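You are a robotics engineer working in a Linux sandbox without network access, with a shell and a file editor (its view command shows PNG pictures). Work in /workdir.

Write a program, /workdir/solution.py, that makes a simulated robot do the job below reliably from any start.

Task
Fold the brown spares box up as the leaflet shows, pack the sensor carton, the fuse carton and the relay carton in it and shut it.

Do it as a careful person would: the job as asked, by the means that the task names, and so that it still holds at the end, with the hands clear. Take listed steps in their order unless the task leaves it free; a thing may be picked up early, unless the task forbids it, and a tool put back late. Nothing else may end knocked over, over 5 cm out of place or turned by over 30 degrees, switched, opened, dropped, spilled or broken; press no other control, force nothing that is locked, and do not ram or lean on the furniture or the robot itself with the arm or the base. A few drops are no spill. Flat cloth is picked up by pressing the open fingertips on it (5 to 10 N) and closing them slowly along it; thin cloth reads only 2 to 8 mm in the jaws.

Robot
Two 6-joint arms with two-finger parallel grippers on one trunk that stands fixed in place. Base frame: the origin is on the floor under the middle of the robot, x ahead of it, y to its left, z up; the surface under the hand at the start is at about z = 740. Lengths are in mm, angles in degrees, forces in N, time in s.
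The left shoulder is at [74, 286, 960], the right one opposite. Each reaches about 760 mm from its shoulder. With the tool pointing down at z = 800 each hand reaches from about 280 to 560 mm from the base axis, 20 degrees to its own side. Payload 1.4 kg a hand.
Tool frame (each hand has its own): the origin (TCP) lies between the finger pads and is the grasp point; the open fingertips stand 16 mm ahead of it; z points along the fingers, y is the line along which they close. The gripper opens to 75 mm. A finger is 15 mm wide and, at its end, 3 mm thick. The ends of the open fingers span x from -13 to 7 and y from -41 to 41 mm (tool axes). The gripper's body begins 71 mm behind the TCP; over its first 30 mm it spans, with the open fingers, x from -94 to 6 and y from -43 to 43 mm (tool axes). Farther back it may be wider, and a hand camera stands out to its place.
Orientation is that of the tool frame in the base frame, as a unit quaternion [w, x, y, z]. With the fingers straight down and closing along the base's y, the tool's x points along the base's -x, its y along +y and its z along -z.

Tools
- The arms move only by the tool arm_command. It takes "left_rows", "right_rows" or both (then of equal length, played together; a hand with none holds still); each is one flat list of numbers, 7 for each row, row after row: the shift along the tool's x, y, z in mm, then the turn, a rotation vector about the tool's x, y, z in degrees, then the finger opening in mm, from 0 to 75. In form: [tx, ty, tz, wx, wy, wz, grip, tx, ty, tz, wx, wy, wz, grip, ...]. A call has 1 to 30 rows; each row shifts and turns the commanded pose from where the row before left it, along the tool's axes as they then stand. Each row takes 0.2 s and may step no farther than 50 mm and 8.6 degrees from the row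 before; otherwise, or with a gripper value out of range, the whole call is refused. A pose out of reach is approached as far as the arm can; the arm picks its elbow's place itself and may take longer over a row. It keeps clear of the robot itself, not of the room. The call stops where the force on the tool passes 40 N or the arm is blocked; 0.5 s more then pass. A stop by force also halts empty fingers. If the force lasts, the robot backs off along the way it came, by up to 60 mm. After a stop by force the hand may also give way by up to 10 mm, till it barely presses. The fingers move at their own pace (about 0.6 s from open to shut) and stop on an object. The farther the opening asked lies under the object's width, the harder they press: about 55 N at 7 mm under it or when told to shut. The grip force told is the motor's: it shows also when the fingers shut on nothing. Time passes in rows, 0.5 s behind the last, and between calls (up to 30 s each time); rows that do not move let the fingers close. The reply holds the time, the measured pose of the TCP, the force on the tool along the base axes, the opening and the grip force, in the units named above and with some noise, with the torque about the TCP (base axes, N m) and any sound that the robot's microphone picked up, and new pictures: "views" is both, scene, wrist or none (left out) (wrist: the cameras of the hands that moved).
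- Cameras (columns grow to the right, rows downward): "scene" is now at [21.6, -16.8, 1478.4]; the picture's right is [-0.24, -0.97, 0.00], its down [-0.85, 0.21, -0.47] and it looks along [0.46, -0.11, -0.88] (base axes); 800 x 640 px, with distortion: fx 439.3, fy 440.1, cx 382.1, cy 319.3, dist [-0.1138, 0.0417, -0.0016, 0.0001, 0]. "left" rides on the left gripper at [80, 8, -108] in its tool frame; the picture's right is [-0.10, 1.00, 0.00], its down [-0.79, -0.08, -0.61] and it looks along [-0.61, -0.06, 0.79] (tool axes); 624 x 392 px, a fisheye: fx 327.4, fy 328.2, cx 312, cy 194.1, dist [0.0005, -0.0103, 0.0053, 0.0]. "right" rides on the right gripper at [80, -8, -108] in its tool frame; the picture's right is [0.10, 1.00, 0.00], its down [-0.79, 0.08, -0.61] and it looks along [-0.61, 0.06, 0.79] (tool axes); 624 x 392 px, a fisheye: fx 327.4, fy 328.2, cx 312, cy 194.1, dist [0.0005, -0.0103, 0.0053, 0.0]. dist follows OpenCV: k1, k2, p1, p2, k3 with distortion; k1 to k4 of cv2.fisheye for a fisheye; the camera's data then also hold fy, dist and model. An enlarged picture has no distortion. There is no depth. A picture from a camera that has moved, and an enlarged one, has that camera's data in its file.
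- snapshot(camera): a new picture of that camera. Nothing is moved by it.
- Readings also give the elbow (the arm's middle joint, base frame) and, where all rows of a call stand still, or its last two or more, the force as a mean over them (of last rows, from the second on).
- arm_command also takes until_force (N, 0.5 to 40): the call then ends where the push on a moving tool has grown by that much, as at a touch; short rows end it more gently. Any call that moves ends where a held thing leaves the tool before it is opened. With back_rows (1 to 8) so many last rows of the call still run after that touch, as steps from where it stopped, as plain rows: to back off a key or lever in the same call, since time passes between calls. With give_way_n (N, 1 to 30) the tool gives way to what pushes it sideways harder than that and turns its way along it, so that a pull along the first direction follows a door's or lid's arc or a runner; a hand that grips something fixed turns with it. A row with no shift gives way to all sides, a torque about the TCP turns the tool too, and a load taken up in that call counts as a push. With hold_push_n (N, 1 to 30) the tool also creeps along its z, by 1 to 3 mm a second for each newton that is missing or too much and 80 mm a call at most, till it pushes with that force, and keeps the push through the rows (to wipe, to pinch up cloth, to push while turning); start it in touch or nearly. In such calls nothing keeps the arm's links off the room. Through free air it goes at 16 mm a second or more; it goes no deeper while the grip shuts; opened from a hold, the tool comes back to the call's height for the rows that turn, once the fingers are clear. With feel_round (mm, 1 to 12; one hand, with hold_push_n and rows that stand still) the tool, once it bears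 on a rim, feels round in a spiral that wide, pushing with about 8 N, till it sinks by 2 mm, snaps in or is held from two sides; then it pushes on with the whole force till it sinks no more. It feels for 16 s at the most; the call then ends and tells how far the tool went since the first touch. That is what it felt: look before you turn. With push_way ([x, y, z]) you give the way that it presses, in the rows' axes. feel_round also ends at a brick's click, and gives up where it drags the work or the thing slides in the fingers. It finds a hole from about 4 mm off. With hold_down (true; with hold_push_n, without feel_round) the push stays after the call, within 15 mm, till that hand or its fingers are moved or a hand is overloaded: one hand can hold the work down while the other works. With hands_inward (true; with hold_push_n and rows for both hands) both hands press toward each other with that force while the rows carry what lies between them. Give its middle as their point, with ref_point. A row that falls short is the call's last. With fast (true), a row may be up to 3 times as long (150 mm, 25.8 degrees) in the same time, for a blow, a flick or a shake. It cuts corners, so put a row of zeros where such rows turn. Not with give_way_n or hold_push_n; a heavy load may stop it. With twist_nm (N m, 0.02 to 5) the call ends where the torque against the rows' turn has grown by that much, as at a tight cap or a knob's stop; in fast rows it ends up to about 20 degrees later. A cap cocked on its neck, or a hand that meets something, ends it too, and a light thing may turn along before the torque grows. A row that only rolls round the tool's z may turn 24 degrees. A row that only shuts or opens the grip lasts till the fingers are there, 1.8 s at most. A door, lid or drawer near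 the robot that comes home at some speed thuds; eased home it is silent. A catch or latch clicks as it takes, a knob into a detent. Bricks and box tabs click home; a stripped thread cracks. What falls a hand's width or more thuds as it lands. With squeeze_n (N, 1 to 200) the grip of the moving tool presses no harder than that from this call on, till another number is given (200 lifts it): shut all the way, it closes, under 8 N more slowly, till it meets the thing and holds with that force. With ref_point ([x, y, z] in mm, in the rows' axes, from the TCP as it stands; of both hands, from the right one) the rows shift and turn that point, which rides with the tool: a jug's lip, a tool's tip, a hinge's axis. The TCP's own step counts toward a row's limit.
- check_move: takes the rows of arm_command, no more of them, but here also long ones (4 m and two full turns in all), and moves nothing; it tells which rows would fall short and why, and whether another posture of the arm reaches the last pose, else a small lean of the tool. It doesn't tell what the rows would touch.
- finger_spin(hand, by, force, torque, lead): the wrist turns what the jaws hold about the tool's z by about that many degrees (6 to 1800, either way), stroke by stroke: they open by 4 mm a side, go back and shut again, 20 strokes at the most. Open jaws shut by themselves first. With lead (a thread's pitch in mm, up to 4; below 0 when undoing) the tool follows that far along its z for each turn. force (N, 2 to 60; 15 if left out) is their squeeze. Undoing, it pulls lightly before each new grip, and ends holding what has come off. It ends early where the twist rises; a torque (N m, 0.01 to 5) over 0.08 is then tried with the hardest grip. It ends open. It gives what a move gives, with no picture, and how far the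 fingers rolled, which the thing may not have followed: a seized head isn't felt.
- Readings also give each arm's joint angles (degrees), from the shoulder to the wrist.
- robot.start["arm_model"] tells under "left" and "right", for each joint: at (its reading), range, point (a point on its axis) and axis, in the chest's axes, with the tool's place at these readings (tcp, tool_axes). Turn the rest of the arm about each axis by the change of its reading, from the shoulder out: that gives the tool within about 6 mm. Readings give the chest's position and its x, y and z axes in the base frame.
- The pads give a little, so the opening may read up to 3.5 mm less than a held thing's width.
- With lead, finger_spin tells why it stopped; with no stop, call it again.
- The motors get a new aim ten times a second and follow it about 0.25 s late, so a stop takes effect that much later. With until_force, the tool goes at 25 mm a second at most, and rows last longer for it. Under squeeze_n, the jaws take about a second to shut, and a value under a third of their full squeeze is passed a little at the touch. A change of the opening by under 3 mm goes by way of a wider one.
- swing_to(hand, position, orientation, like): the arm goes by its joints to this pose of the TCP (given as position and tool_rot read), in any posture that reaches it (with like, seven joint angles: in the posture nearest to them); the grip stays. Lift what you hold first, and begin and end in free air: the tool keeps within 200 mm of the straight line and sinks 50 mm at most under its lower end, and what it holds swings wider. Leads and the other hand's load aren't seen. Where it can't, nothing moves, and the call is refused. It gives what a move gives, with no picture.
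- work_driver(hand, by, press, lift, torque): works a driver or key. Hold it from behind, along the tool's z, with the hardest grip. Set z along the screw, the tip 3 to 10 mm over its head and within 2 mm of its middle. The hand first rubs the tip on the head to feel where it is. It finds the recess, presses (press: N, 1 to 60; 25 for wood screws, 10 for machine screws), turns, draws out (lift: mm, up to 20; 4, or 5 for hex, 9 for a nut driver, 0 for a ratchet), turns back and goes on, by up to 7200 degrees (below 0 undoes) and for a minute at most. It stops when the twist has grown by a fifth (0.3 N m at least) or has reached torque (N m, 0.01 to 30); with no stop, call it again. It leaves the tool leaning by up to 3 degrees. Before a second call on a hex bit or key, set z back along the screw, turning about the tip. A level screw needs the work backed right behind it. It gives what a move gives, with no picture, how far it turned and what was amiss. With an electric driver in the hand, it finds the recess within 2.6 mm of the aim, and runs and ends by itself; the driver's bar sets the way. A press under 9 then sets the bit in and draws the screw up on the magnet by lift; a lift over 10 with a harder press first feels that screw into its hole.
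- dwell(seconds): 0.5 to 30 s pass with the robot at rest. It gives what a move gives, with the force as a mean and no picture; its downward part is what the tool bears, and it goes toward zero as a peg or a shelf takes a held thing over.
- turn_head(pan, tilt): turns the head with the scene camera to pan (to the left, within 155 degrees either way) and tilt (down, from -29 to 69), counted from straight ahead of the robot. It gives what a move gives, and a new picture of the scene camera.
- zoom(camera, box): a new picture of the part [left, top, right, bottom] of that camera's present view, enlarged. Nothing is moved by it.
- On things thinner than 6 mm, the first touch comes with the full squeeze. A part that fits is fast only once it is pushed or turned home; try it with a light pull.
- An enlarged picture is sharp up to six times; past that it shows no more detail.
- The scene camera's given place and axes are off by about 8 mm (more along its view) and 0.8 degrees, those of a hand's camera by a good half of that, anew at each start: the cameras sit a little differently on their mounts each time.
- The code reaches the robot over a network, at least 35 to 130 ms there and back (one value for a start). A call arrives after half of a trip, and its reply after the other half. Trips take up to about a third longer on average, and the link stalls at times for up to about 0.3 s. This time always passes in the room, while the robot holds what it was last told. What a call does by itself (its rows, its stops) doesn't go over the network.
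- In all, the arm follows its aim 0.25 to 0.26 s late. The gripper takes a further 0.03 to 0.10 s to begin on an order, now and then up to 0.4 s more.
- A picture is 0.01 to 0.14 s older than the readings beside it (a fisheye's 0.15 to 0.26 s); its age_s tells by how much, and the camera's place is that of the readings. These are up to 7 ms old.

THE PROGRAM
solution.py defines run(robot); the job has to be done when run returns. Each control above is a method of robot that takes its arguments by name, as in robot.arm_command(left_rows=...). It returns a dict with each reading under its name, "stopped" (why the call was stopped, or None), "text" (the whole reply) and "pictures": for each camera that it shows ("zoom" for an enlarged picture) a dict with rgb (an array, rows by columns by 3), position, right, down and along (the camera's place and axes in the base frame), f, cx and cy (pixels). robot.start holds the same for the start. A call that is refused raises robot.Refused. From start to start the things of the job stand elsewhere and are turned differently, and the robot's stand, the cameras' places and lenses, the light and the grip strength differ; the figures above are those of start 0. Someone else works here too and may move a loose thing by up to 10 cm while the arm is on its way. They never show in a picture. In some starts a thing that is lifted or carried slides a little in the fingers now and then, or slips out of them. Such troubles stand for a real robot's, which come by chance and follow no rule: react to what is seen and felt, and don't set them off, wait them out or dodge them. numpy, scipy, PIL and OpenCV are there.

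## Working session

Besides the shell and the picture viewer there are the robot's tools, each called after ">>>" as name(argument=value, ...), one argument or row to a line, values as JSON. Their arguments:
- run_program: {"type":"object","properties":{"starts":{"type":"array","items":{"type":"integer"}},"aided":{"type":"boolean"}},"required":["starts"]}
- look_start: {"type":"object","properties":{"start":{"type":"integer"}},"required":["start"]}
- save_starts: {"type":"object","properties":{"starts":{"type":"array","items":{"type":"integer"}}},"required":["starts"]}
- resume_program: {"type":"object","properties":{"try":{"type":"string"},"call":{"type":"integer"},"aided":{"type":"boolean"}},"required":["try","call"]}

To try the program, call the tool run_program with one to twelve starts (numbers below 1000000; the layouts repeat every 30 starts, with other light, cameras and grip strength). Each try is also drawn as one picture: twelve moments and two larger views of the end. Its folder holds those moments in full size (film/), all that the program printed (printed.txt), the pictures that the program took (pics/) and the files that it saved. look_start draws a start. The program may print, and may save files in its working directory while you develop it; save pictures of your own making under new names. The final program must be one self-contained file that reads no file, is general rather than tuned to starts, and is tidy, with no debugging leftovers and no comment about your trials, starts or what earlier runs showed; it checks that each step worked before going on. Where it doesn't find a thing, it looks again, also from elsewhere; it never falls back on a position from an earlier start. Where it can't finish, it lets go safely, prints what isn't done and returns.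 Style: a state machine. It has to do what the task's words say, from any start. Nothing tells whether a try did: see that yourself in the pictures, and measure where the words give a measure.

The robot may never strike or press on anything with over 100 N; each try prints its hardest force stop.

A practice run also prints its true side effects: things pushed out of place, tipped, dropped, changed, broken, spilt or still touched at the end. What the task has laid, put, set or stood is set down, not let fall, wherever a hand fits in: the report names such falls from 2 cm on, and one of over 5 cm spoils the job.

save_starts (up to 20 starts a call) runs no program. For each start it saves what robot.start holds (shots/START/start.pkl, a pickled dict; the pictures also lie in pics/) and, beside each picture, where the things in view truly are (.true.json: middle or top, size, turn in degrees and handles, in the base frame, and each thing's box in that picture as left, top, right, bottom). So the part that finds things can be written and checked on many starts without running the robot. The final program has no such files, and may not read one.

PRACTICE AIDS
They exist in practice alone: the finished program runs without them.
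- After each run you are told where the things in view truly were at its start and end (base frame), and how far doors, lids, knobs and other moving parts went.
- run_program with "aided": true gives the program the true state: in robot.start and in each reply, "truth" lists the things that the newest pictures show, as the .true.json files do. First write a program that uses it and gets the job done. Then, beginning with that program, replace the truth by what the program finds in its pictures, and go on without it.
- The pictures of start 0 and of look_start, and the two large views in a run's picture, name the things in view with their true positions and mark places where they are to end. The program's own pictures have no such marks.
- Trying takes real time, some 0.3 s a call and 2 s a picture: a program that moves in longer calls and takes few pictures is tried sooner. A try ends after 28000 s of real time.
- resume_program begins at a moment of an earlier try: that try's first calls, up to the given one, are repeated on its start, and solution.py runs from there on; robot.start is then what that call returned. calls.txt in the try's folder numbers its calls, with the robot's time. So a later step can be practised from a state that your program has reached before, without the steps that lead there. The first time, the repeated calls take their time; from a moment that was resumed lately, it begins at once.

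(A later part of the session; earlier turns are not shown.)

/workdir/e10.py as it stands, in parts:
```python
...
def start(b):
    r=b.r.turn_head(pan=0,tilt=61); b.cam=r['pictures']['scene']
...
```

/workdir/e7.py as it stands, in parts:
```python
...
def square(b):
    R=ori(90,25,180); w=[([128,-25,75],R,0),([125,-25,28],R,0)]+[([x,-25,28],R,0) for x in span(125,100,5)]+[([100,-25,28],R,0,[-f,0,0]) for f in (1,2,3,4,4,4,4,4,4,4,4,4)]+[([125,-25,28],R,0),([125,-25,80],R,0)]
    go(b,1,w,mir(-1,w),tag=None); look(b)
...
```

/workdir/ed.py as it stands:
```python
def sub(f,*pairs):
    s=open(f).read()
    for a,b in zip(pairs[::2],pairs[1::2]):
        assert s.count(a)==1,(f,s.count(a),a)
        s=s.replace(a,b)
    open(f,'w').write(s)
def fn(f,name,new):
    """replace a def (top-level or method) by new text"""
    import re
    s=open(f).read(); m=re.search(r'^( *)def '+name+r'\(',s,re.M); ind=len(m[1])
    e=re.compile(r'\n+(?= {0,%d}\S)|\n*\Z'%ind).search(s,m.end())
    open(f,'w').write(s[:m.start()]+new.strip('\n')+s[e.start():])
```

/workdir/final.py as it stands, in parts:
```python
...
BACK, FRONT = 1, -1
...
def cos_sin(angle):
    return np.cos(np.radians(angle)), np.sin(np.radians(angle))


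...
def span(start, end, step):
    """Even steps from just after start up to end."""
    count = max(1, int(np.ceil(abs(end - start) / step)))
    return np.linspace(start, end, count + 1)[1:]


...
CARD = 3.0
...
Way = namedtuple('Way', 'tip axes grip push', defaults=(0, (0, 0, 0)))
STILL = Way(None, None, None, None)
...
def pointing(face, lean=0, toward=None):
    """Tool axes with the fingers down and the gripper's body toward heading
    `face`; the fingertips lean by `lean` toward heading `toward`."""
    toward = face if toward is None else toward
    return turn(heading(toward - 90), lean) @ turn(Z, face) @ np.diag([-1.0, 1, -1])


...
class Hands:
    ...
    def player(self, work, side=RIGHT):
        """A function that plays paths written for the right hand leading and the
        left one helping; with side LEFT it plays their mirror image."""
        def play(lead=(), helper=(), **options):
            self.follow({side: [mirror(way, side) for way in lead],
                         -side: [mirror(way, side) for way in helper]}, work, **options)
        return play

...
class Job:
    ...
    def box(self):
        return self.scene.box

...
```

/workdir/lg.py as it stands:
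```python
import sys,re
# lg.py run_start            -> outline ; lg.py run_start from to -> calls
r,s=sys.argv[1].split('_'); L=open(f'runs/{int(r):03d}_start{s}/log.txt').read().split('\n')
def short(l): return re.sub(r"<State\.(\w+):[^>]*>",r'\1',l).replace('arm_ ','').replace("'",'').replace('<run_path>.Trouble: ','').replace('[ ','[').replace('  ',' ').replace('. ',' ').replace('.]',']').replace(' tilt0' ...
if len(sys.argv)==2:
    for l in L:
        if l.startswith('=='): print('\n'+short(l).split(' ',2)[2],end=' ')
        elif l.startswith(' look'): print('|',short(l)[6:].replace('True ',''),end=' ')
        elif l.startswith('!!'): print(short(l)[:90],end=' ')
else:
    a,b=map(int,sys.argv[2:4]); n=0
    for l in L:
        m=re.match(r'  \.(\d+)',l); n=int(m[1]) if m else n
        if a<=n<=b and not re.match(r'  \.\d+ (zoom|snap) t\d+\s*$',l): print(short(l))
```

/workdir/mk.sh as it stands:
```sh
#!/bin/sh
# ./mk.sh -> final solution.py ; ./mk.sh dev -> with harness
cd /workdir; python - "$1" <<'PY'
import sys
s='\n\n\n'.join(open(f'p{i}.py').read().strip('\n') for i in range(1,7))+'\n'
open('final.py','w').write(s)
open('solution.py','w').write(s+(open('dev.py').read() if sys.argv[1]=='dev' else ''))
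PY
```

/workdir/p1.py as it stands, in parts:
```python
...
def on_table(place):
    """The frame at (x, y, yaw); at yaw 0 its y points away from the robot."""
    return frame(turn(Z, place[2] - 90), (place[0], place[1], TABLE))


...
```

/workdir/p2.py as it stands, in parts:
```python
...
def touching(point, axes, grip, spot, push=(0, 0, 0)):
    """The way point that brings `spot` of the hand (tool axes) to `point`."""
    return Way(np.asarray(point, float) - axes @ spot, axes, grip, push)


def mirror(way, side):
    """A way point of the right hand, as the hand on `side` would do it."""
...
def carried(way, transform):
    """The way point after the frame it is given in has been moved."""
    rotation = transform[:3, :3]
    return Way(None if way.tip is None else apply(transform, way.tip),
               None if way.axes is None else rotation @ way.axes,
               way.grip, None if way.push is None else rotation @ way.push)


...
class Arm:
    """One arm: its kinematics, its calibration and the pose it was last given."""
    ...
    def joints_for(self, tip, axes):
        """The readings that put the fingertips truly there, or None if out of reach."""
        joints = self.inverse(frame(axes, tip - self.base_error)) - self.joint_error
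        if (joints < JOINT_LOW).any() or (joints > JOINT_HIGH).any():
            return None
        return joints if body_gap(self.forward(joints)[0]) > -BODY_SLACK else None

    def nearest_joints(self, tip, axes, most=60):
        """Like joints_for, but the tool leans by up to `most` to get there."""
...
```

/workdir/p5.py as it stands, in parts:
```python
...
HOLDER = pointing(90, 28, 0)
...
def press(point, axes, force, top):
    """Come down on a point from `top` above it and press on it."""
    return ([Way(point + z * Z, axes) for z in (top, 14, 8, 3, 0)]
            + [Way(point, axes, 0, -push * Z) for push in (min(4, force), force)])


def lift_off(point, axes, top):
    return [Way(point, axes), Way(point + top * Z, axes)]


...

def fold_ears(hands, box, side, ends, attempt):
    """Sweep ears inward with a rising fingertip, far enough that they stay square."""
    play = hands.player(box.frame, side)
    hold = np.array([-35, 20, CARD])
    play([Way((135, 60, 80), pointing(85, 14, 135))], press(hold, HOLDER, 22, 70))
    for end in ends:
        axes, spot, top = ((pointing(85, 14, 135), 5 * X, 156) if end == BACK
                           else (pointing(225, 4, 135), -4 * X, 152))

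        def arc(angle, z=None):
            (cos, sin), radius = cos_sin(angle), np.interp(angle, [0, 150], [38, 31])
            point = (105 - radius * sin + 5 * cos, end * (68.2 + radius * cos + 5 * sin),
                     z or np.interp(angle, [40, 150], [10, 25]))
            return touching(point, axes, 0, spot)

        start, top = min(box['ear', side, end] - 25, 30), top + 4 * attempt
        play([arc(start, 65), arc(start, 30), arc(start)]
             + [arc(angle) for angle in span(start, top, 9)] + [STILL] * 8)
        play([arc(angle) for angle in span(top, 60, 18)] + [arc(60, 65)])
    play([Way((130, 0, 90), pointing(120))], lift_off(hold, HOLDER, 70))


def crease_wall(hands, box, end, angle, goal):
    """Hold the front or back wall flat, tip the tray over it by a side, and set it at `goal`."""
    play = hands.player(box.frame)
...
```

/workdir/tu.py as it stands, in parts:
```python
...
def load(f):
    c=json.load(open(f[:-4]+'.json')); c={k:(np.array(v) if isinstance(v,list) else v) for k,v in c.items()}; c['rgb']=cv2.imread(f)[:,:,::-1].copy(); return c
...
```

```bash
cd /workdir && for f in runs/10[123]*/log.txt; do grep -o "WT=[0-9]* " $f | tail -1; done | tr '\n' ' '; cat > /tmp/e.py <<'EOF'
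from ed import *
sub('p5.py',"""        axes, spot, top = ((pointing(85, 14, 135), 5 * X, 156) if end == BACK
                           else (pointing(225, 4, 135), -4 * X, 152))
""","""        axes, spot, top, heights = ((pointing(85, 14, 135), 5 * X, 156, (5, 17, 26)) if end == BACK
                                    else (pointing(225, 4, 135), -4 * X, 152, (10, 10, 25)))
""","z or np.interp(angle, [40, 150], [10, 25])","z or np.interp(angle, [-25, 40, 150], heights)")
EOF
PYTHONPATH=. python /tmp/e.py && ./mk.sh dev; echo '{"stop":["CREASE_FRONT"],"tmax":280,"resume":"/workdir/runs/111_start165/ck_89.pkl","watch":{},"ck":0}' > cfg.json
```

```text
WT=86  WT=84  WT=86  WT=87  WT=86  WT=85  WT=89  WT=88  WT=88  WT=86  WT=86  WT=89  WT=86  WT=86  WT=88  WT=86  WT=87  WT=87  WT=88  WT=86  WT=86  WT=81  WT=86  WT=86  WT=86  WT=88  WT=86  WT=85  WT=86  WT=86  WT=87  WT=91  WT=86  WT=86  
```

>>> resume_program(
  try="111_start165",
  call=89,
  aided=true,
)

```text
start 165: the program ran to its end; ended at 304 s after 10 calls; force stops 0; side effects: none; picture: runs/120_start165/film.png
truly, at the start (base frame, mm): brown spares box middle [402.0, -108.0, 741.0], turned -97.0 degrees; sensor carton middle [477.0, 306.0, 752.0], turned 137.0 degrees; brown spares box inside top [403.0, -108.0, 743.0], turned -97.0 degrees; fuse carton middle [332.0, -350.0, 750.0], turned 82.0 degrees; relay carton middle [401.0, -439.0, 753.0], turned 15.0 degrees; brown spares box left front ear middle [325.0, 23.0, 741.0], turned to 0.0 degrees (shut 90.0, open 0.0); brown spares box inner wall middle [268.0, -91.0, 741.0], turned to 0.0 degrees (shut 90.0, open 0.0); brown spares box wall top middle [289.0, -94.0, 741.0], turned to -0.0 degrees (shut 90.0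, open 0.0); brown spares box left side middle [416.0, 12.0, 741.0], turned to 0.0 degrees (shut 90.0, open 0.0); brown spares box front wall middle [312.0, -97.0, 741.0], turned to -0.0 degrees (shut 90.0, open 0.0); brown spares box right front ear middle [296.0, -216.0, 741.0], turned to 0.0 degrees (shut 90.0, open 0.0); brown spares box right side middle [387.0, -227.0, 741.0], turned to 0.0 degrees (shut 90.0, open 0.0); brown spares box right back ear middle [477.0, -238.0, 741.0], turned to 0.0 degrees (shut 90.0, open 0.0); brown spares box left back ear middle [506.0, 1.0, 741.0], turned to 0.0 degrees (shut 90.0, open 0.0); brown spares box back wall middle [492.0, -118.0, 741.0], turned to -0.0 degrees (shut 90.0, open 0.0); brown spares box right lid wing middle [566.0, -239.0, 741.0], turned to 0.0 degrees (shut 90.0, open 0.0)
truly, at the end (base frame, mm): brown spares box middle [414.0, -90.0, 741.0], turned -96.0 degrees; sensor carton middle [367.0, 322.0, 752.0], turned 89.0 degrees; brown spares box inside top [415.0, -90.0, 743.0], turned -96.0 degrees; fuse carton middle [521.0, -406.0, 750.0], turned 89.0 degrees; relay carton middle [401.0, -439.0, 753.0], turned 15.0 degrees; brown spares box right back ear middle [474.0, -180.0, 764.0], turned to 86.8 degrees (shut 90.0, open 0.0); brown spares box left side middle [425.0, 15.0, 760.0], turned to 80.3 degrees (shut 90.0, open 0.0); brown spares box right side middle [402.0, -194.0, 760.0], turned to 79.3 degrees (shut 90.0, open 0.0); brown spares box right front ear middle [337.0, -164.0, 764.0], turned to 89.6 degrees (shut 90.0, open 0.0); brown spares box back wall middle [504.0, -99.0, 742.0], turned to 0.1 degrees (shut 90.0, open 0.0); brown spares box left front ear middle [353.0,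 -1.0, 764.0], turned to 87.3 degrees (shut 90.0, open 0.0); brown spares box left back ear middle [514.0, 3.0, 760.0], turned to 3.9 degrees (shut 90.0, open 0.0); brown spares box front wall middle [323.0, -80.0, 742.0], turned to 0.0 degrees (shut 90.0, open 0.0); brown spares box wall top middle [301.0, -77.0, 742.0], turned to -0.0 degrees (shut 90.0, open 0.0); brown spares box lid middle [589.0, -108.0, 742.0], turned to -0.1 degrees (shut 90.0, open 0.0); brown spares box inner wall middle [279.0, -75.0, 742.0], turned to -0.0 degrees (shut 90.0, open 0.0)
truly, parts that move: brown spares box left front ear turns from 90 (shut) to 0 (open) degrees: 0 at the start, -28.9 to 160.3 on the way, 87.3 at the end; brown spares box inner wall turns from 90 (shut) to 0 (open) degrees: 0 at the start, 0 to 0 on the way, -0 at the end; brown spares box wall top turns from 90 (shut) to 0 (open) degrees: -0 at the start, -0 to -0 on the way, -0 at the end; brown spares box left side turns from 90 (shut) to 0 (open) degrees: 0 at the start, 0 to 94.6 on the way, 80.3 at the end; brown spares box front wall turns from 90 (shut) to 0 (open) degrees: -0 at the start, -0 to 0.2 on the way, 0 at the end; brown spares box right front ear turns from 90 (shut) to 0 (open) degrees: 0 at the start, 0 to 89.7 on the way, 89.6 at the end; brown spares box right side turns from 90 (shut) to 0 (open) degrees: 0 at the start, 0 to 79.3 on the way, 79.3 at the end; brown spares box right back ear turns from 90 (shut) to 0 (open) degrees: 0 at the start, 0 to 88.1 on the way, 86.8 at the end
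Not done: folding the ears in; creasing the front wall; raising the front wall and rolling it over the ears; locking the tabs; creasing the back wall; folding the lid's wings; folding the lid's flap; raising the back wall and the lid; packing the cartons; shutting the lid
FOLD_EARS t304 {'clear': 2, 'crease by edge': 2}
```

```bash
cd /workdir; python lg.py 120_165 90 112 | sed -E 's/r\[[^]]*\] e\[[^]]*\] F\[[^]]*\] g[0-9/]* //'
```

```text
 .90 t267 l[-215 -44 106] e[-2 -1 -4] F[0 4 -1] g0/45 RS=78 LS=89 RFE=90 RBE=88 LBE=-29 LFE=-29 s[367, 322, 752, -1, 0] f[521, -406, 750, -1, 0] r[401, -439, 753, -75, 0] box[415 -90 -6]
 look True 0.97 [410 -87 -6] [-5 3 0] RS=78/78 RFE=89/90 RBE=87/88
== FOLD_EARS (ears, -1) 0 t267 ck89
 .92 t273 l[-136 62 82] e[-1 2 2] F[-3 -8 1] g0/44 
 .93 t280 l[-97 81 26] e[-9 34 0] F[3 10 -2] g0/45 LS=95 LBE=30 box[414 -90 -6]
 .94 t282 l[-97 81 26] e[-9 34 0] F[2 10 -2] g0/44 box[413 -90 -6]
 .95 t284 l[-80 108 76] e[-2 13 10] F[-3 -9 0] g0/44 LS=90 LBE=4
 .96 t290 l[-128 -92 14] e[-39 -52 -11] F[-1 1 1] g0/45 LFE=-16
 .97 t297 l[-89 -48 22] e[0 -8 -3] F[2 0 -2] g0/44 LS=80 LFE=160 box[414 -90 -6]
 .98 t299 l[-78 -84 62] e[1 4 -3] F[-2 1 -2] g0/45 LFE=87
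 .99 t304 l[-129 -1 92] e[1 -1 2] F[-4 -9 -1] g0/45 
```

```bash
cd /workdir && cat > /tmp/e.py <<'EOF'
from ed import *
sub('p5.py',"156, (5, 17, 26))","156, (4, 6, 26))")
EOF
PYTHONPATH=. python /tmp/e.py && ./mk.sh dev
```

```text
(no output)
```

>>> resume_program(
  try="111_start165",
  call=89,
  aided=true,
)

```text
start 165: the program ran to its end; ended at 304 s after 10 calls; force stops 0; side effects: none; picture: runs/121_start165/film.png
truly, at the start (base frame, mm): brown spares box middle [402.0, -108.0, 741.0], turned -97.0 degrees; sensor carton middle [477.0, 306.0, 752.0], turned 137.0 degrees; brown spares box inside top [403.0, -108.0, 743.0], turned -97.0 degrees; fuse carton middle [332.0, -350.0, 750.0], turned 82.0 degrees; relay carton middle [401.0, -439.0, 753.0], turned 15.0 degrees; brown spares box left front ear middle [325.0, 23.0, 741.0], turned to 0.0 degrees (shut 90.0, open 0.0); brown spares box inner wall middle [268.0, -91.0, 741.0], turned to 0.0 degrees (shut 90.0, open 0.0); brown spares box wall top middle [289.0, -94.0, 741.0], turned to -0.0 degrees (shut 90.0, open 0.0); brown spares box left side middle [416.0, 12.0, 741.0], turned to 0.0 degrees (shut 90.0, open 0.0); brown spares box front wall middle [312.0, -97.0, 741.0], turned to -0.0 degrees (shut 90.0, open 0.0); brown spares box right front ear middle [296.0, -216.0, 741.0], turned to 0.0 degrees (shut 90.0, open 0.0); brown spares box right side middle [387.0, -227.0, 741.0], turned to 0.0 degrees (shut 90.0, open 0.0); brown spares box right back ear middle [477.0, -238.0, 741.0], turned to 0.0 degrees (shut 90.0, open 0.0); brown spares box left back ear middle [506.0, 1.0, 741.0], turned to 0.0 degrees (shut 90.0, open 0.0); brown spares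 box back wall middle [492.0, -118.0, 741.0], turned to -0.0 degrees (shut 90.0, open 0.0); brown spares box right lid wing middle [566.0, -239.0, 741.0], turned to 0.0 degrees (shut 90.0, open 0.0)
truly, at the end (base frame, mm): brown spares box middle [414.0, -90.0, 742.0], turned -96.0 degrees; sensor carton middle [367.0, 322.0, 752.0], turned 89.0 degrees; brown spares box inside top [416.0, -90.0, 743.0], turned -96.0 degrees; fuse carton middle [521.0, -406.0, 750.0], turned 89.0 degrees; relay carton middle [401.0, -439.0, 753.0], turned 15.0 degrees; brown spares box right back ear middle [474.0, -180.0, 764.0], turned to 86.5 degrees (shut 90.0, open 0.0); brown spares box left side middle [426.0, 14.0, 760.0], turned to 80.7 degrees (shut 90.0, open 0.0); brown spares box right side middle [403.0, -194.0, 760.0], turned to 79.5 degrees (shut 90.0, open 0.0); brown spares box right front ear middle [337.0, -163.0, 764.0], turned to 89.6 degrees (shut 90.0, open 0.0); brown spares box left front ear middle [354.0, -1.0, 764.0], turned to 86.0 degrees (shut 90.0, open 0.0); brown spares box back wall middle [504.0, -100.0, 742.0], turned to 0.1 degrees (shut 90.0, open 0.0); brown spares box left back ear middle [515.0, 3.0, 760.0], turned to 4.0 degrees (shut 90.0, open 0.0); brown spares box front wall middle [324.0, -80.0, 742.0], turned to 0.0 degrees (shut 90.0, open 0.0); brown spares box wall top middle [302.0, -77.0, 742.0], turned to -0.0 degrees (shut 90.0, open 0.0); brown spares box lid middle [589.0, -109.0, 742.0], turned to -0.1 degrees (shut 90.0, open 0.0); brown spares box inner wall middle [280.0, -75.0, 742.0], turned to -0.0 degrees (shut 90.0, open 0.0)
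truly, parts that move: brown spares box left front ear turns from 90 (shut) to 0 (open) degrees: 0 at the start, -28.9 to 157.6 on the way, 86 at the end; brown spares box inner wall turns from 90 (shut) to 0 (open) degrees: 0 at the start, 0 to 0 on the way, -0 at the end; brown spares box wall top turns from 90 (shut) to 0 (open) degrees: -0 at the start, -0 to -0 on the way, -0 at the end; brown spares box left side turns from 90 (shut) to 0 (open) degrees: 0 at the start, 0 to 97.1 on the way, 80.7 at the end; brown spares box front wall turns from 90 (shut) to 0 (open) degrees: -0 at the start, -0 to 0.2 on the way, 0 at the end; brown spares box right front ear turns from 90 (shut) to 0 (open) degrees: 0 at the start, 0 to 89.7 on the way, 89.6 at the end; brown spares box right side turns from 90 (shut) to 0 (open) degrees: 0 at the start, 0 to 79.5 on the way, 79.5 at the end; brown spares box right back ear turns from 90 (shut) to 0 (open) degrees: 0 at the start, 0 to 88.1 on the way, 86.5 at the end
Not done: folding the ears in; creasing the front wall; raising the front wall and rolling it over the ears; locking the tabs; creasing the back wall; folding the lid's wings; folding the lid's flap; raising the back wall and the lid; packing the cartons; shutting the lid
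FOLD_EARS t304 {'clear': 2, 'crease by edge': 2}
```

```bash
cd /workdir; python lg.py 121_165 92 96 | sed -E 's/r\[[^]]*\] e\[[^]]*\] F\[[^]]*\] g[0-9/]* //'; sed -n '/^HALF_WIDTH/,/^def panel_frames/p' p1.py
```

```text
 .92 t273 l[-137 61 82] e[-2 1 2] F[-3 -8 1] g0/44 
 .93 t280 l[-101 64 20] e[-13 17 -6] F[3 7 -2] g0/45 LS=97 LBE=4 box[414 -90 -6]
 .94 t282 l[-101 58 19] e[-13 11 -7] F[2 6 -2] g0/44 
 .95 t284 l[-81 109 75] e[-4 14 10] F[-4 -8 1] g0/45 LS=90
 .96 t291 l[-130 -92 14] e[-41 -52 -11] F[-1 0 1] g0/44 LS=88 LFE=-17
HALF_WIDTH, HALF_DEPTH = 101.5, 71.5
SIDE_EDGE = 139.8
LID_HINGE, LID_LENGTH, LID_HALF_WIDTH = 109.8, 132.9, 97.0
WALL_TOP = 41.0

Panel = namedtuple('Panel', 'parent hinge outward outline')


def both_halves(points):
    return points + [(-x, y) for x, y in reversed(points)]


def make_panels():
    panels = {
        'floor': Panel(None, (0, 0), 0, both_halves([(101.5, -71.5), (101.5, 71.5)])),
        'front': Panel('floor', (0, -71.5), 270, both_halves([(102.5, -109.7), (102.5, -71.5)])),
        'top': Panel('front', (0, -109.7), 270, both_halves([(98.5, -116.4), (98.5, -109.7)])),
        'inner': Panel('top', (0, -116.4), 270, both_halves([(96, -153), (98.5, -116.4)])),
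        'back': Panel('floor', (0, 71.5), 90, both_halves([(101, 71.5), (101, 109.8)])),
        'lid': Panel('back', (0, 109.8), 90, both_halves([(97, 109.8), (97, 242.7)])),
        'flap': Panel('lid', (0, 242.7), 90, both_halves([(91.5, 242.7), (80.5, 273)])),
    }
    for side in SIDES:
        def mirrored(*points):
            return [(x * side, y) for x, y in points]
        wall, outward = ('side', side), 90 - 90 * side
        panels[wall] = Panel('floor', (101.5 * side, 0), outward, mirrored(
            (101.5, -68.2), (139.8, -68.2), (139.8, 68.2), (101.5, 68.2)))
        panels['ear', side, FRONT] = Panel(wall, (0, -68.2), 270, mirrored(
            (104.5, -68.2), (138.2, -68.2), (138.2, -96.5), (128.5, -116.5), (104.5, -116.5)))
        panels['ear', side, BACK] = Panel(wall, (0, 68.2), 90, mirrored(
            (104.5, 68.2), (138.2, 68.2), (138.2, 94), (128.5, 114), (104.5, 114)))
        panels['wing', side] = Panel('lid', (97 * side, 0), outward, mirrored(
            (97, 236), (127, 224.5), (127, 148), (119, 133), (108, 121), (97, 116)))
    return panels


PANELS = make_panels()

# The right half of the flat blank's outline, as clockwise runs of cut edge.
OUTLINE = (
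    ((0, 273), (80.5, 273), (91.5, 243)),
    ((98, 236), (127, 224.5), (127, 148), (119, 133), (110, 122.5), (103, 118)),
    ((128.5, 114), (138.2, 94), (138.2, 70)),
    ((139.8, 68), (139.8, -68)),
    ((138.2, -70), (138.2, -96.5), (128.5, -116.5), (105.5, -116.5)),
    ((98.5, -120), (96, -152.5), (74, -152.5)),
    ((70, -155.5), (41, -155.5)),
    ((37, -152.5), (0, -152.5)),
)

# Width, length and height of each carton.
CARTONS = {'relay': (42, 60, 26), 'fuse': (40, 70, 20), 'sensor': (45, 85, 24)}


def slab(outline, height):
    return np.array([(x, y, z) for x, y in outline for z in (0, height)], float)


SLABS = {name: slab(panel.outline, CARD) for name, panel in PANELS.items()}


def carton_solid(carton):
    """The corners of a carton given as (x, y, yaw, width, length, height)."""
    width, length, height = carton[3:]
    return apply(on_table(carton), slab(both_halves([(width / 2, -length / 2), (width / 2, length / 2)]), height))


def panel_frames(angles, floor=np.eye(4)):
```

```bash
cd /workdir && cat > /tmp/e.py <<'EOF'
from ed import *
sub('p5.py',"""        axes, spot, top, heights = ((pointing(85, 14, 135), 5 * X, 156, (4, 6, 26)) if end == BACK
                                    else (pointing(225, 4, 135), -4 * X, 152, (10, 10, 25)))
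""","""        axes, spot, top = ((pointing(85, 21, 165), 5 * X, 156) if end == BACK
                           else (pointing(225, 4, 135), -4 * X, 152))
""","z or np.interp(angle, [-25, 40, 150], heights)","z or np.interp(angle, [40, 150], [10, 25])")
EOF
PYTHONPATH=. python /tmp/e.py && ./mk.sh dev; cat > /tmp/r.py <<'EOF'
import pickle,glob
exec(open('p1.py').read()+open('p2.py').read()+open('p3.py').read()+open('p4.py').read()+open('p5.py').read())
np.set_printoptions(precision=0,suppress=True)
st=pickle.load(open('shots/0/start.pkl','rb'))
for side,x,y,yaw in((-1,410,-87,-6),(-1,425,-120,-6),(1,410,-87,-6),(1,420,0,4),(1,345,0,0)):
    a=Arm(side,st); B=on_table((x,y,yaw))
    for ax in(pointing(85,14,135),pointing(85,21,165)):
        w=carried(mirror(touching((94,105,10),ax,0,5*X),side),B); j=a.nearest_joints(w.tip,w.axes); print(side,x,y,a.joints_for(w.tip,w.axes) is not None,j,end=' | ')
    print()
EOF
python /tmp/r.py
```

```text
-1 410 -87 False [-29.  77.  29.  59.  -5. -29.] | -1 410 -87 False [-25.  78.  31.  56. -18. -26.] | 
-1 425 -120 False [-31.  80.  24.  54.  -5. -31.] | -1 425 -120 False [-27.  80.  28.  50. -18. -29.] | 
1 410 -87 True [ 9. 51. 81. 36.  7. 21.] | 1 410 -87 True [ 5. 55. 77. 39. 19. 17.] | 
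1 420 0 True [20. 66. 51. 50.  7. 22.] | 1 420 0 True [16. 71. 45. 55. 19. 19.] | 
1 345 0 True [23. 46. 90. 31.  5. 28.] | 1 345 0 True [18. 49. 89. 31. 17. 25.] | 
```

>>> resume_program(
  try="111_start165",
  call=89,
  aided=true,
)

```text
start 165: the program ran to its end; ended at 304 s after 10 calls; force stops 0; side effects: none; picture: runs/122_start165/film.png
truly, at the start (base frame, mm): brown spares box middle [402.0, -108.0, 741.0], turned -97.0 degrees; sensor carton middle [477.0, 306.0, 752.0], turned 137.0 degrees; brown spares box inside top [403.0, -108.0, 743.0], turned -97.0 degrees; fuse carton middle [332.0, -350.0, 750.0], turned 82.0 degrees; relay carton middle [401.0, -439.0, 753.0], turned 15.0 degrees; brown spares box left front ear middle [325.0, 23.0, 741.0], turned to 0.0 degrees (shut 90.0, open 0.0); brown spares box inner wall middle [268.0, -91.0, 741.0], turned to 0.0 degrees (shut 90.0, open 0.0); brown spares box wall top middle [289.0, -94.0, 741.0], turned to -0.0 degrees (shut 90.0, open 0.0); brown spares box left side middle [416.0, 12.0, 741.0], turned to 0.0 degrees (shut 90.0, open 0.0); brown spares box front wall middle [312.0, -97.0, 741.0], turned to -0.0 degrees (shut 90.0, open 0.0); brown spares box right front ear middle [296.0, -216.0, 741.0], turned to 0.0 degrees (shut 90.0, open 0.0); brown spares box right side middle [387.0, -227.0, 741.0], turned to 0.0 degrees (shut 90.0, open 0.0); brown spares box right back ear middle [477.0, -238.0, 741.0], turned to 0.0 degrees (shut 90.0, open 0.0); brown spares box left back ear middle [506.0, 1.0, 741.0], turned to 0.0 degrees (shut 90.0, open 0.0); brown spares box back wall middle [492.0, -118.0, 741.0], turned to -0.0 degrees (shut 90.0,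 open 0.0); brown spares box right lid wing middle [566.0, -239.0, 741.0], turned to 0.0 degrees (shut 90.0, open 0.0)
truly, at the end (base frame, mm): brown spares box middle [415.0, -89.0, 741.0], turned -97.0 degrees; sensor carton middle [367.0, 322.0, 752.0], turned 89.0 degrees; brown spares box inside top [417.0, -90.0, 743.0], turned -97.0 degrees; fuse carton middle [521.0, -406.0, 750.0], turned 89.0 degrees; relay carton middle [401.0, -439.0, 753.0], turned 15.0 degrees; brown spares box right back ear middle [474.0, -180.0, 764.0], turned to 86.7 degrees (shut 90.0, open 0.0); brown spares box left side middle [427.0, 15.0, 760.0], turned to 80.2 degrees (shut 90.0, open 0.0); brown spares box right side middle [403.0, -194.0, 760.0], turned to 79.4 degrees (shut 90.0, open 0.0); brown spares box right front ear middle [338.0, -163.0, 764.0], turned to 89.7 degrees (shut 90.0, open 0.0); brown spares box left front ear middle [355.0, 0.0, 764.0], turned to 85.3 degrees (shut 90.0, open 0.0); brown spares box back wall middle [505.0, -100.0, 742.0], turned to 0.1 degrees (shut 90.0, open 0.0); brown spares box left back ear middle [493.0, -15.0, 764.0], turned to 87.9 degrees (shut 90.0, open 0.0); brown spares box front wall middle [325.0, -79.0, 742.0], turned to 0.1 degrees (shut 90.0, open 0.0); brown spares box wall top middle [302.0, -76.0, 742.0], turned to -0.0 degrees (shut 90.0, open 0.0); brown spares box lid middle [590.0, -110.0, 742.0], turned to -0.1 degrees (shut 90.0, open 0.0); brown spares box inner wall middle [281.0, -74.0, 742.0], turned to -0.0 degrees (shut 90.0, open 0.0)
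truly, parts that move: brown spares box left front ear turns from 90 (shut) to 0 (open) degrees: 0 at the start, -28.9 to 156.6 on the way, 85.3 at the end; brown spares box inner wall turns from 90 (shut) to 0 (open) degrees: 0 at the start, 0 to 0 on the way, -0 at the end; brown spares box wall top turns from 90 (shut) to 0 (open) degrees: -0 at the start, -0 to -0 on the way, -0 at the end; brown spares box left side turns from 90 (shut) to 0 (open) degrees: 0 at the start, 0 to 88.9 on the way, 80.2 at the end; brown spares box front wall turns from 90 (shut) to 0 (open) degrees: -0 at the start, -0 to 0.2 on the way, 0.1 at the end; brown spares box right front ear turns from 90 (shut) to 0 (open) degrees: 0 at the start, 0 to 89.7 on the way, 89.7 at the end; brown spares box right side turns from 90 (shut) to 0 (open) degrees: 0 at the start, 0 to 79.4 on the way, 79.4 at the end; brown spares box right back ear turns from 90 (shut) to 0 (open) degrees: 0 at the start, 0 to 88.1 on the way, 86.7 at the end
Not done: folding the ears in; creasing the front wall; raising the front wall and rolling it over the ears; locking the tabs; creasing the back wall; folding the lid's wings; folding the lid's flap; raising the back wall and the lid; packing the cartons; shutting the lid
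FOLD_EARS t304 {'clear': 2, 'crease by edge': 2}
```

```bash
cd /workdir; python lg.py 122_165 92 96 | sed -E 's/r\[[^]]*\] e\[[^]]*\] F\[[^]]*\] g[0-9/]* //'
```

```text
 .92 t273 l[-136 61 83] e[-1 1 3] F[-3 -8 1] g0/44 
 .93 t279 l[-86 58 25] e[2 11 -1] F[4 8 -1] g0/45 LS=83 LBE=159
 .94 t281 l[-87 58 25] e[2 11 -1] F[3 8 -1] g0/44 
 .95 t284 l[-75 107 90] e[3 12 24] F[-3 -10 0] g0/44 LS=80 LBE=88
 .96 t290 l[-132 -91 14] e[-44 -51 -11] F[-1 0 2] g0/44 LS=77 LFE=-13 box[415 -90 -7]
```

```bash
cd /workdir && cat > /tmp/e.py <<'EOF'
from ed import *
fn('p5.py','fold_ears','''
def fold_ears(hands, box, side, ends, attempt):
    """Sweep ears inward with a rising fingertip, far enough that they stay square.
    The finger leans so that it meets them low, and does not tip the side over."""
    play = hands.player(box.frame, side)
    hold = np.array([-35, 20, CARD])

    def arc(end, angle, z=None):
        (cos, sin), radius = cos_sin(angle), np.interp(angle, [0, 150], [38, 31])
        point = (105 - radius * sin + 5 * cos, end * (68.2 + radius * cos + 5 * sin),
                 z or np.interp(angle, [40, 150], [10, 25]))
        if end == FRONT:
            return touching(point, pointing(225, 4, 135), 0, -4 * X)
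        late = np.interp(angle, [50, 120], [0, 1])
        return touching(point, pointing(85, 21 - 7 * late, 165 - 30 * late), 0, 5 * X)

    play([Way((135, 60, 80), pointing(85, 14, 135))], press(hold, HOLDER, 22, 70))
    for end in ends:
        start, top = min(box['ear', side, end] - 25, 30), (156 if end == BACK else 152) + 4 * attempt
        play([arc(end, start, 65), arc(end, start, 30), arc(end, start)]
             + [arc(end, angle) for angle in span(start, top, 9)] + [STILL] * 8)
        play([arc(end, angle) for angle in span(top, 60, 18)] + [arc(end, 60, 65)])
    play([Way((130, 0, 90), pointing(120))], lift_off(hold, HOLDER, 70))
''')
EOF
PYTHONPATH=. python /tmp/e.py && ./mk.sh dev; echo '{"stop":[],"tmax":1300,"watch":{},"ck":1}' > cfg.json; df -h /workdir | tail -1
```

```text
/dev/vda        252G   20G   62G  25% /
```

>>> run_program(
  starts=[170,171,172,173,174,175,176,177,178,179,195,182],
  aided=true,
)

```text
start 170: the program ran to its end; ended at 785 s after 241 calls; force stops 0; side effects: none; picture: runs/123_start170/film.png
truly, at the start (base frame, mm): brown spares box middle [345.0, -8.0, 741.0], turned -107.0 degrees; sensor carton middle [334.0, 229.0, 752.0], turned 56.0 degrees; brown spares box inside top [346.0, -9.0, 743.0], turned -107.0 degrees; fuse carton middle [482.0, -248.0, 750.0], turned 1.0 degrees; relay carton middle [254.0, -273.0, 753.0], turned -5.0 degrees; brown spares box left front ear middle [293.0, 134.0, 741.0], turned to 0.0 degrees (shut 90.0, open 0.0); brown spares box left side middle [380.0, 107.0, 741.0], turned to 0.0 degrees (shut 90.0, open 0.0); brown spares box front wall middle [258.0, 19.0, 741.0], turned to -0.0 degrees (shut 90.0, open 0.0); brown spares box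 right back ear middle [395.0, -150.0, 741.0], turned to 0.0 degrees (shut 90.0, open 0.0); brown spares box wall top middle [237.0, 25.0, 741.0], turned to -0.0 degrees (shut 90.0, open 0.0); brown spares box inner wall middle [216.0, 32.0, 741.0], turned to 0.0 degrees (shut 90.0, open 0.0); brown spares box right side middle [309.0, -123.0, 741.0], turned to 0.0 degrees (shut 90.0, open 0.0); brown spares box left back ear middle [466.0, 80.0, 741.0], turned to 0.0 degrees (shut 90.0, open 0.0); brown spares box right lid wing middle [483.0, -167.0, 741.0], turned to 0.0 degrees (shut 90.0, open 0.0); brown spares box back wall middle [432.0, -35.0, 741.0], turned to -0.0 degrees (shut 90.0, open 0.0); brown spares box right front ear middle [222.0, -96.0, 741.0], turned to 0.0 degrees (shut 90.0, open 0.0)
truly, at the end (base frame, mm): brown spares box middle [386.0, -8.0, 741.0], turned -180.0 degrees; sensor carton middle [445.0, -11.0, 755.0], turned 1.0 degrees; brown spares box inside top [386.0, -10.0, 743.0], turned -180.0 degrees; fuse carton middle [383.0, -6.0, 753.0], turned -180.0 degrees; brown spares box wall top middle [385.0, 60.0, 780.0], turned to 86.3 degrees (shut 90.0, open 0.0); brown spares box back wall middle [386.0, -81.0, 761.0], turned to 86.8 degrees (shut 90.0, open 0.0); brown spares box front wall middle [385.0, 64.0, 761.0], turned to 89.2 degrees (shut 90.0, open 0.0); brown spares box inner wall middle [385.0, 56.0, 761.0], turned to 92.6 degrees (shut 90.0, open 0.0); brown spares box lid flap middle [385.0, 52.0, 763.0], turned to 85.3 degrees (shut 90.0, open 0.0); brown spares box right back ear middle [306.0, -77.0, 761.0], turned to 89.2 degrees (shut 90.0, open 0.0); brown spares box right front ear middle [307.0, 60.0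, 761.0], turned to 89.5 degrees (shut 90.0, open 0.0); brown spares box left front ear middle [463.0, 60.0, 760.0], turned to 89.5 degrees (shut 90.0, open 0.0); brown spares box left back ear middle [466.0, -76.0, 760.0], turned to 89.3 degrees (shut 90.0, open 0.0); brown spares box lid middle [386.0, -15.0, 779.0], turned to 93.9 degrees (shut 90.0, open 0.0); brown spares box right lid wing middle [291.0, -14.0, 765.0], turned to 98.4 degrees (shut 90.0, open 0.0); brown spares box right side middle [284.0, -9.0, 761.0], turned to 89.1 degrees (shut 90.0, open 0.0)
truly, parts that move: brown spares box left front ear turns from 90 (shut) to 0 (open) degrees: 0 at the start, -76.6 to 156.3 on the way, 89.5 at the end; brown spares box left side turns from 90 (shut) to 0 (open) degrees: 0 at the start, -0.1 to 159.9 on the way, 90.2 at the end; brown spares box front wall turns from 90 (shut) to 0 (open) degrees: -0 at the start, -0.1 to 90.9 on the way, 89.2 at the end; brown spares box right back ear turns from 90 (shut) to 0 (open) degrees: 0 at the start, -73.2 to 156.4 on the way, 89.2 at the end; brown spares box wall top turns from 90 (shut) to 0 (open) degrees: -0 at the start, -0 to 97.5 on the way, 86.3 at the end; brown spares box inner wall turns from 90 (shut) to 0 (open) degrees: 0 at the start, 0 to 109.6 on the way, 92.6 at the end; brown spares box right side turns from 90 (shut) to 0 (open) degrees: 0 at the start, -0.1 to 158.9 on the way, 89.1 at the end; brown spares box left back ear turns from 90 (shut) to 0 (open) degrees: 0 at the start, -76.6 to 156.6 on the way, 89.3 at the end
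The box is folded, packed and shut.
creep BW 86.8>86.8 L 93.9>93.9 LF 85.3>85.3
DONE t785 {'clear': 3, 'slide': 2}

start 171: the program ran to its end; ended at 864 s after 272 calls; force stops 0; side effects: none; picture: runs/123_start171/film.png
truly, at the start (base frame, mm): brown spares box middle [500.0, -33.0, 741.0], turned 94.0 degrees; sensor carton middle [404.0, 172.0, 752.0], turned -83.0 degrees; brown spares box inside top [498.0, -33.0, 743.0], turned 94.0 degrees; fuse carton middle [357.0, -262.0, 750.0], turned 71.0 degrees; relay carton middle [618.0, -259.0, 753.0], turned 4.0 degrees; brown spares box right lid wing middle [314.0, 65.0, 741.0], turned to 0.0 degrees (shut 90.0, open 0.0); brown spares box right back ear middle [401.0, 80.0, 741.0], turned to 0.0 degrees (shut 90.0, open 0.0); brown spares box left back ear middle [419.0, -160.0, 741.0], turned to 0.0 degrees (shut 90.0, open 0.0); brown spares box left lid wing middle [330.0, -157.0, 741.0], turned to 0.0 degrees (shut 90.0, open 0.0); brown spares box left side middle [509.0, -153.0, 741.0], turned to 0.0 degrees (shut 90.0, open 0.0); brown spares box lid middle [324.0, -46.0, 741.0], turned to -0.0 degrees (shut 90.0, open 0.0); brown spares box right side middle [491.0, 87.0, 741.0], turned to 0.0 degrees (shut 90.0, open 0.0); brown spares box back wall middle [409.0, -40.0, 741.0], turned to -0.0 degrees (shut 90.0, open 0.0); brown spares box lid flap middle [243.0, -52.0, 741.0], turned to -0.0 degrees (shut 90.0, open 0.0); brown spares box left front ear middle [600.0, -146.0, 741.0], turned to 0.0 degrees (shut 90.0, open 0.0); brown spares box right front ear middle [583.0, 94.0, 741.0], turned to 0.0 degrees (shut 90.0, open 0.0)
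truly, at the end (base frame, mm): brown spares box middle [393.0, -21.0, 741.0], turned -175.0 degrees; sensor carton middle [454.0, -17.0, 755.0], turned -177.0 degrees; brown spares box inside top [393.0, -23.0, 743.0], turned -175.0 degrees; relay carton middle [332.0, -24.0, 756.0], turned -176.0 degrees; brown spares box wall top middle [387.0, 47.0, 780.0], turned to 84.6 degrees (shut 90.0, open 0.0); brown spares box front wall middle [386.0, 50.0, 761.0], turned to 89.2 degrees (shut 90.0, open 0.0); brown spares box back wall middle [399.0, -94.0, 761.0], turned to 86.7 degrees (shut 90.0, open 0.0); brown spares box inner wall middle [387.0, 43.0, 762.0], turned to 94.3 degrees (shut 90.0, open 0.0); brown spares box lid flap middle [387.0, 39.0, 764.0], turned to 85.6 degrees (shut 90.0, open 0.0); brown spares box right back ear middle [320.0, -96.0, 760.0], turned to 89.3 degrees (shut 90.0, open 0.0); brown spares box right front ear middle [309.0, 40.0, 760.0], turned to 89.5 degrees (shut 90.0, open 0.0); brown spares box left front ear middle [464.0, 54.0, 760.0], turned to 89.5 degrees (shut 90.0, open 0.0); brown spares box lid middle [393.0, -28.0, 779.0], turned to 93.6 degrees (shut 90.0, open 0.0); brown spares box left back ear middle [478.0, -83.0, 760.0], turned to 89.3 degrees (shut 90.0, open 0.0); brown spares box right lid wing middle [299.0, -34.0, 765.0], turned to 98.9 degrees (shut 90.0, open 0.0); brown spares box right side middle [292.0, -30.0, 761.0], turned to 91.0 degrees (shut 90.0, open 0.0)
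truly, parts that move: brown spares box right lid wing turns from 90 (shut) to 0 (open) degrees: 0 at the start, 0 to 172 on the way, 98.9 at the end; brown spares box right back ear turns from 90 (shut) to 0 (open) degrees: 0 at the start, -75 to 158.1 on the way, 89.3 at the end; brown spares box left back ear turns from 90 (shut) to 0 (open) degrees: 0 at the start, -29.8 to 162.7 on the way, 89.3 at the end; brown spares box left lid wing turns from 90 (shut) to 0 (open) degrees: 0 at the start, 0 to 172 on the way, 98.6 at the end; brown spares box left side turns from 90 (shut) to 0 (open) degrees: 0 at the start, -0.1 to 146.9 on the way, 90.1 at the end; brown spares box lid turns from 90 (shut) to 0 (open) degrees: -0 at the start, -0.5 to 93.6 on the way, 93.6 at the end; brown spares box right side turns from 90 (shut) to 0 (open) degrees: 0 at the start, -0.1 to 159.4 on the way, 91 at the end; brown spares box back wall turns from 90 (shut) to 0 (open) degrees: -0 at the start, -0.5 to 90.8 on the way, 86.7 at the end
The box is folded, packed and shut.
creep BW 86.7>86.7 L 93.6>93.6 LF 85.6>85.6
DONE t864 {'clear': 4, 'slide': 4, 'crease by edge': 2}

start 172: the program ran to its end; ended at 756 s after 231 calls; force stops 0; side effects: none; picture: runs/123_start172/film.png
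truly, at the start (base frame, mm): brown spares box middle [422.0, 72.0, 741.0], turned -108.0 degrees; sensor carton middle [483.0, 393.0, 752.0], turned 16.0 degrees; brown spares box inside top [424.0, 72.0, 743.0], turned -108.0 degrees; fuse carton middle [307.0, -204.0, 750.0], turned -4.0 degrees; relay carton middle [405.0, -175.0, 753.0], turned 81.0 degrees; brown spares box left front ear middle [372.0, 215.0, 741.0], turned to 0.0 degrees (shut 90.0, open 0.0); brown spares box right front ear middle [298.0, -14.0, 741.0], turned to 0.0 degrees (shut 90.0, open 0.0); brown spares box front wall middle [336.0, 100.0, 741.0], turned to -0.0 degrees (shut 90.0, open 0.0); brown spares box right side middle [385.0, -43.0, 741.0], turned to 0.0 degrees (shut 90.0, open 0.0); brown spares box wall top middle [314.0, 107.0, 741.0], turned to -0.0 degrees (shut 90.0, open 0.0); brown spares box inner wall middle [293.0, 113.0, 741.0], turned to 0.0 degrees (shut 90.0, open 0.0); brown spares box left side middle [459.0, 187.0, 741.0], turned to 0.0 degrees (shut 90.0, open 0.0); brown spares box right back ear middle [471.0, -70.0, 741.0], turned to 0.0 degrees (shut 90.0, open 0.0); brown spares box left back ear middle [545.0, 159.0, 741.0], turned to 0.0 degrees (shut 90.0, open 0.0); brown spares box back wall middle [508.0, 44.0, 741.0], turned to -0.0 degrees (shut 90.0, open 0.0); brown spares box right lid wing middle [558.0, -88.0, 741.0], turned to 0.0 degrees (shut 90.0, open 0.0)
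truly, at the end (base frame, mm): brown spares box middle [377.0, -8.0, 741.0], turned -176.0 degrees; sensor carton middle [435.0, -1.0, 755.0], turned 4.0 degrees; brown spares box inside top [377.0, -10.0, 743.0], turned -176.0 degrees; brown spares box wall top middle [372.0, 60.0, 780.0], turned to 86.0 degrees (shut 90.0, open 0.0); brown spares box back wall middle [381.0, -80.0, 761.0], turned to 86.8 degrees (shut 90.0, open 0.0); brown spares box front wall middle [372.0, 64.0, 761.0], turned to 89.2 degrees (shut 90.0, open 0.0); brown spares box inner wall middle [372.0, 57.0, 761.0], turned to 92.9 degrees (shut 90.0, open 0.0); brown spares box lid flap middle [373.0, 52.0, 761.0], turned to 84.6 degrees (shut 90.0, open 0.0); brown spares box lid middle [377.0, -15.0, 778.0], turned to 94.7 degrees (shut 90.0, open 0.0); brown spares box right lid wing middle [282.0, -19.0, 764.0], turned to 99.1 degrees (shut 90.0, open 0.0); brown spares box right side middle [276.0, -15.0, 761.0], turned to 91.6 degrees (shut 90.0, open 0.0); brown spares box left lid wing middle [472.0, -7.0, 764.0], turned to 98.7 degrees (shut 90.0, open 0.0); brown spares box left side middle [478.0, -1.0, 761.0], turned to 89.3 degrees (shut 90.0, open 0.0)
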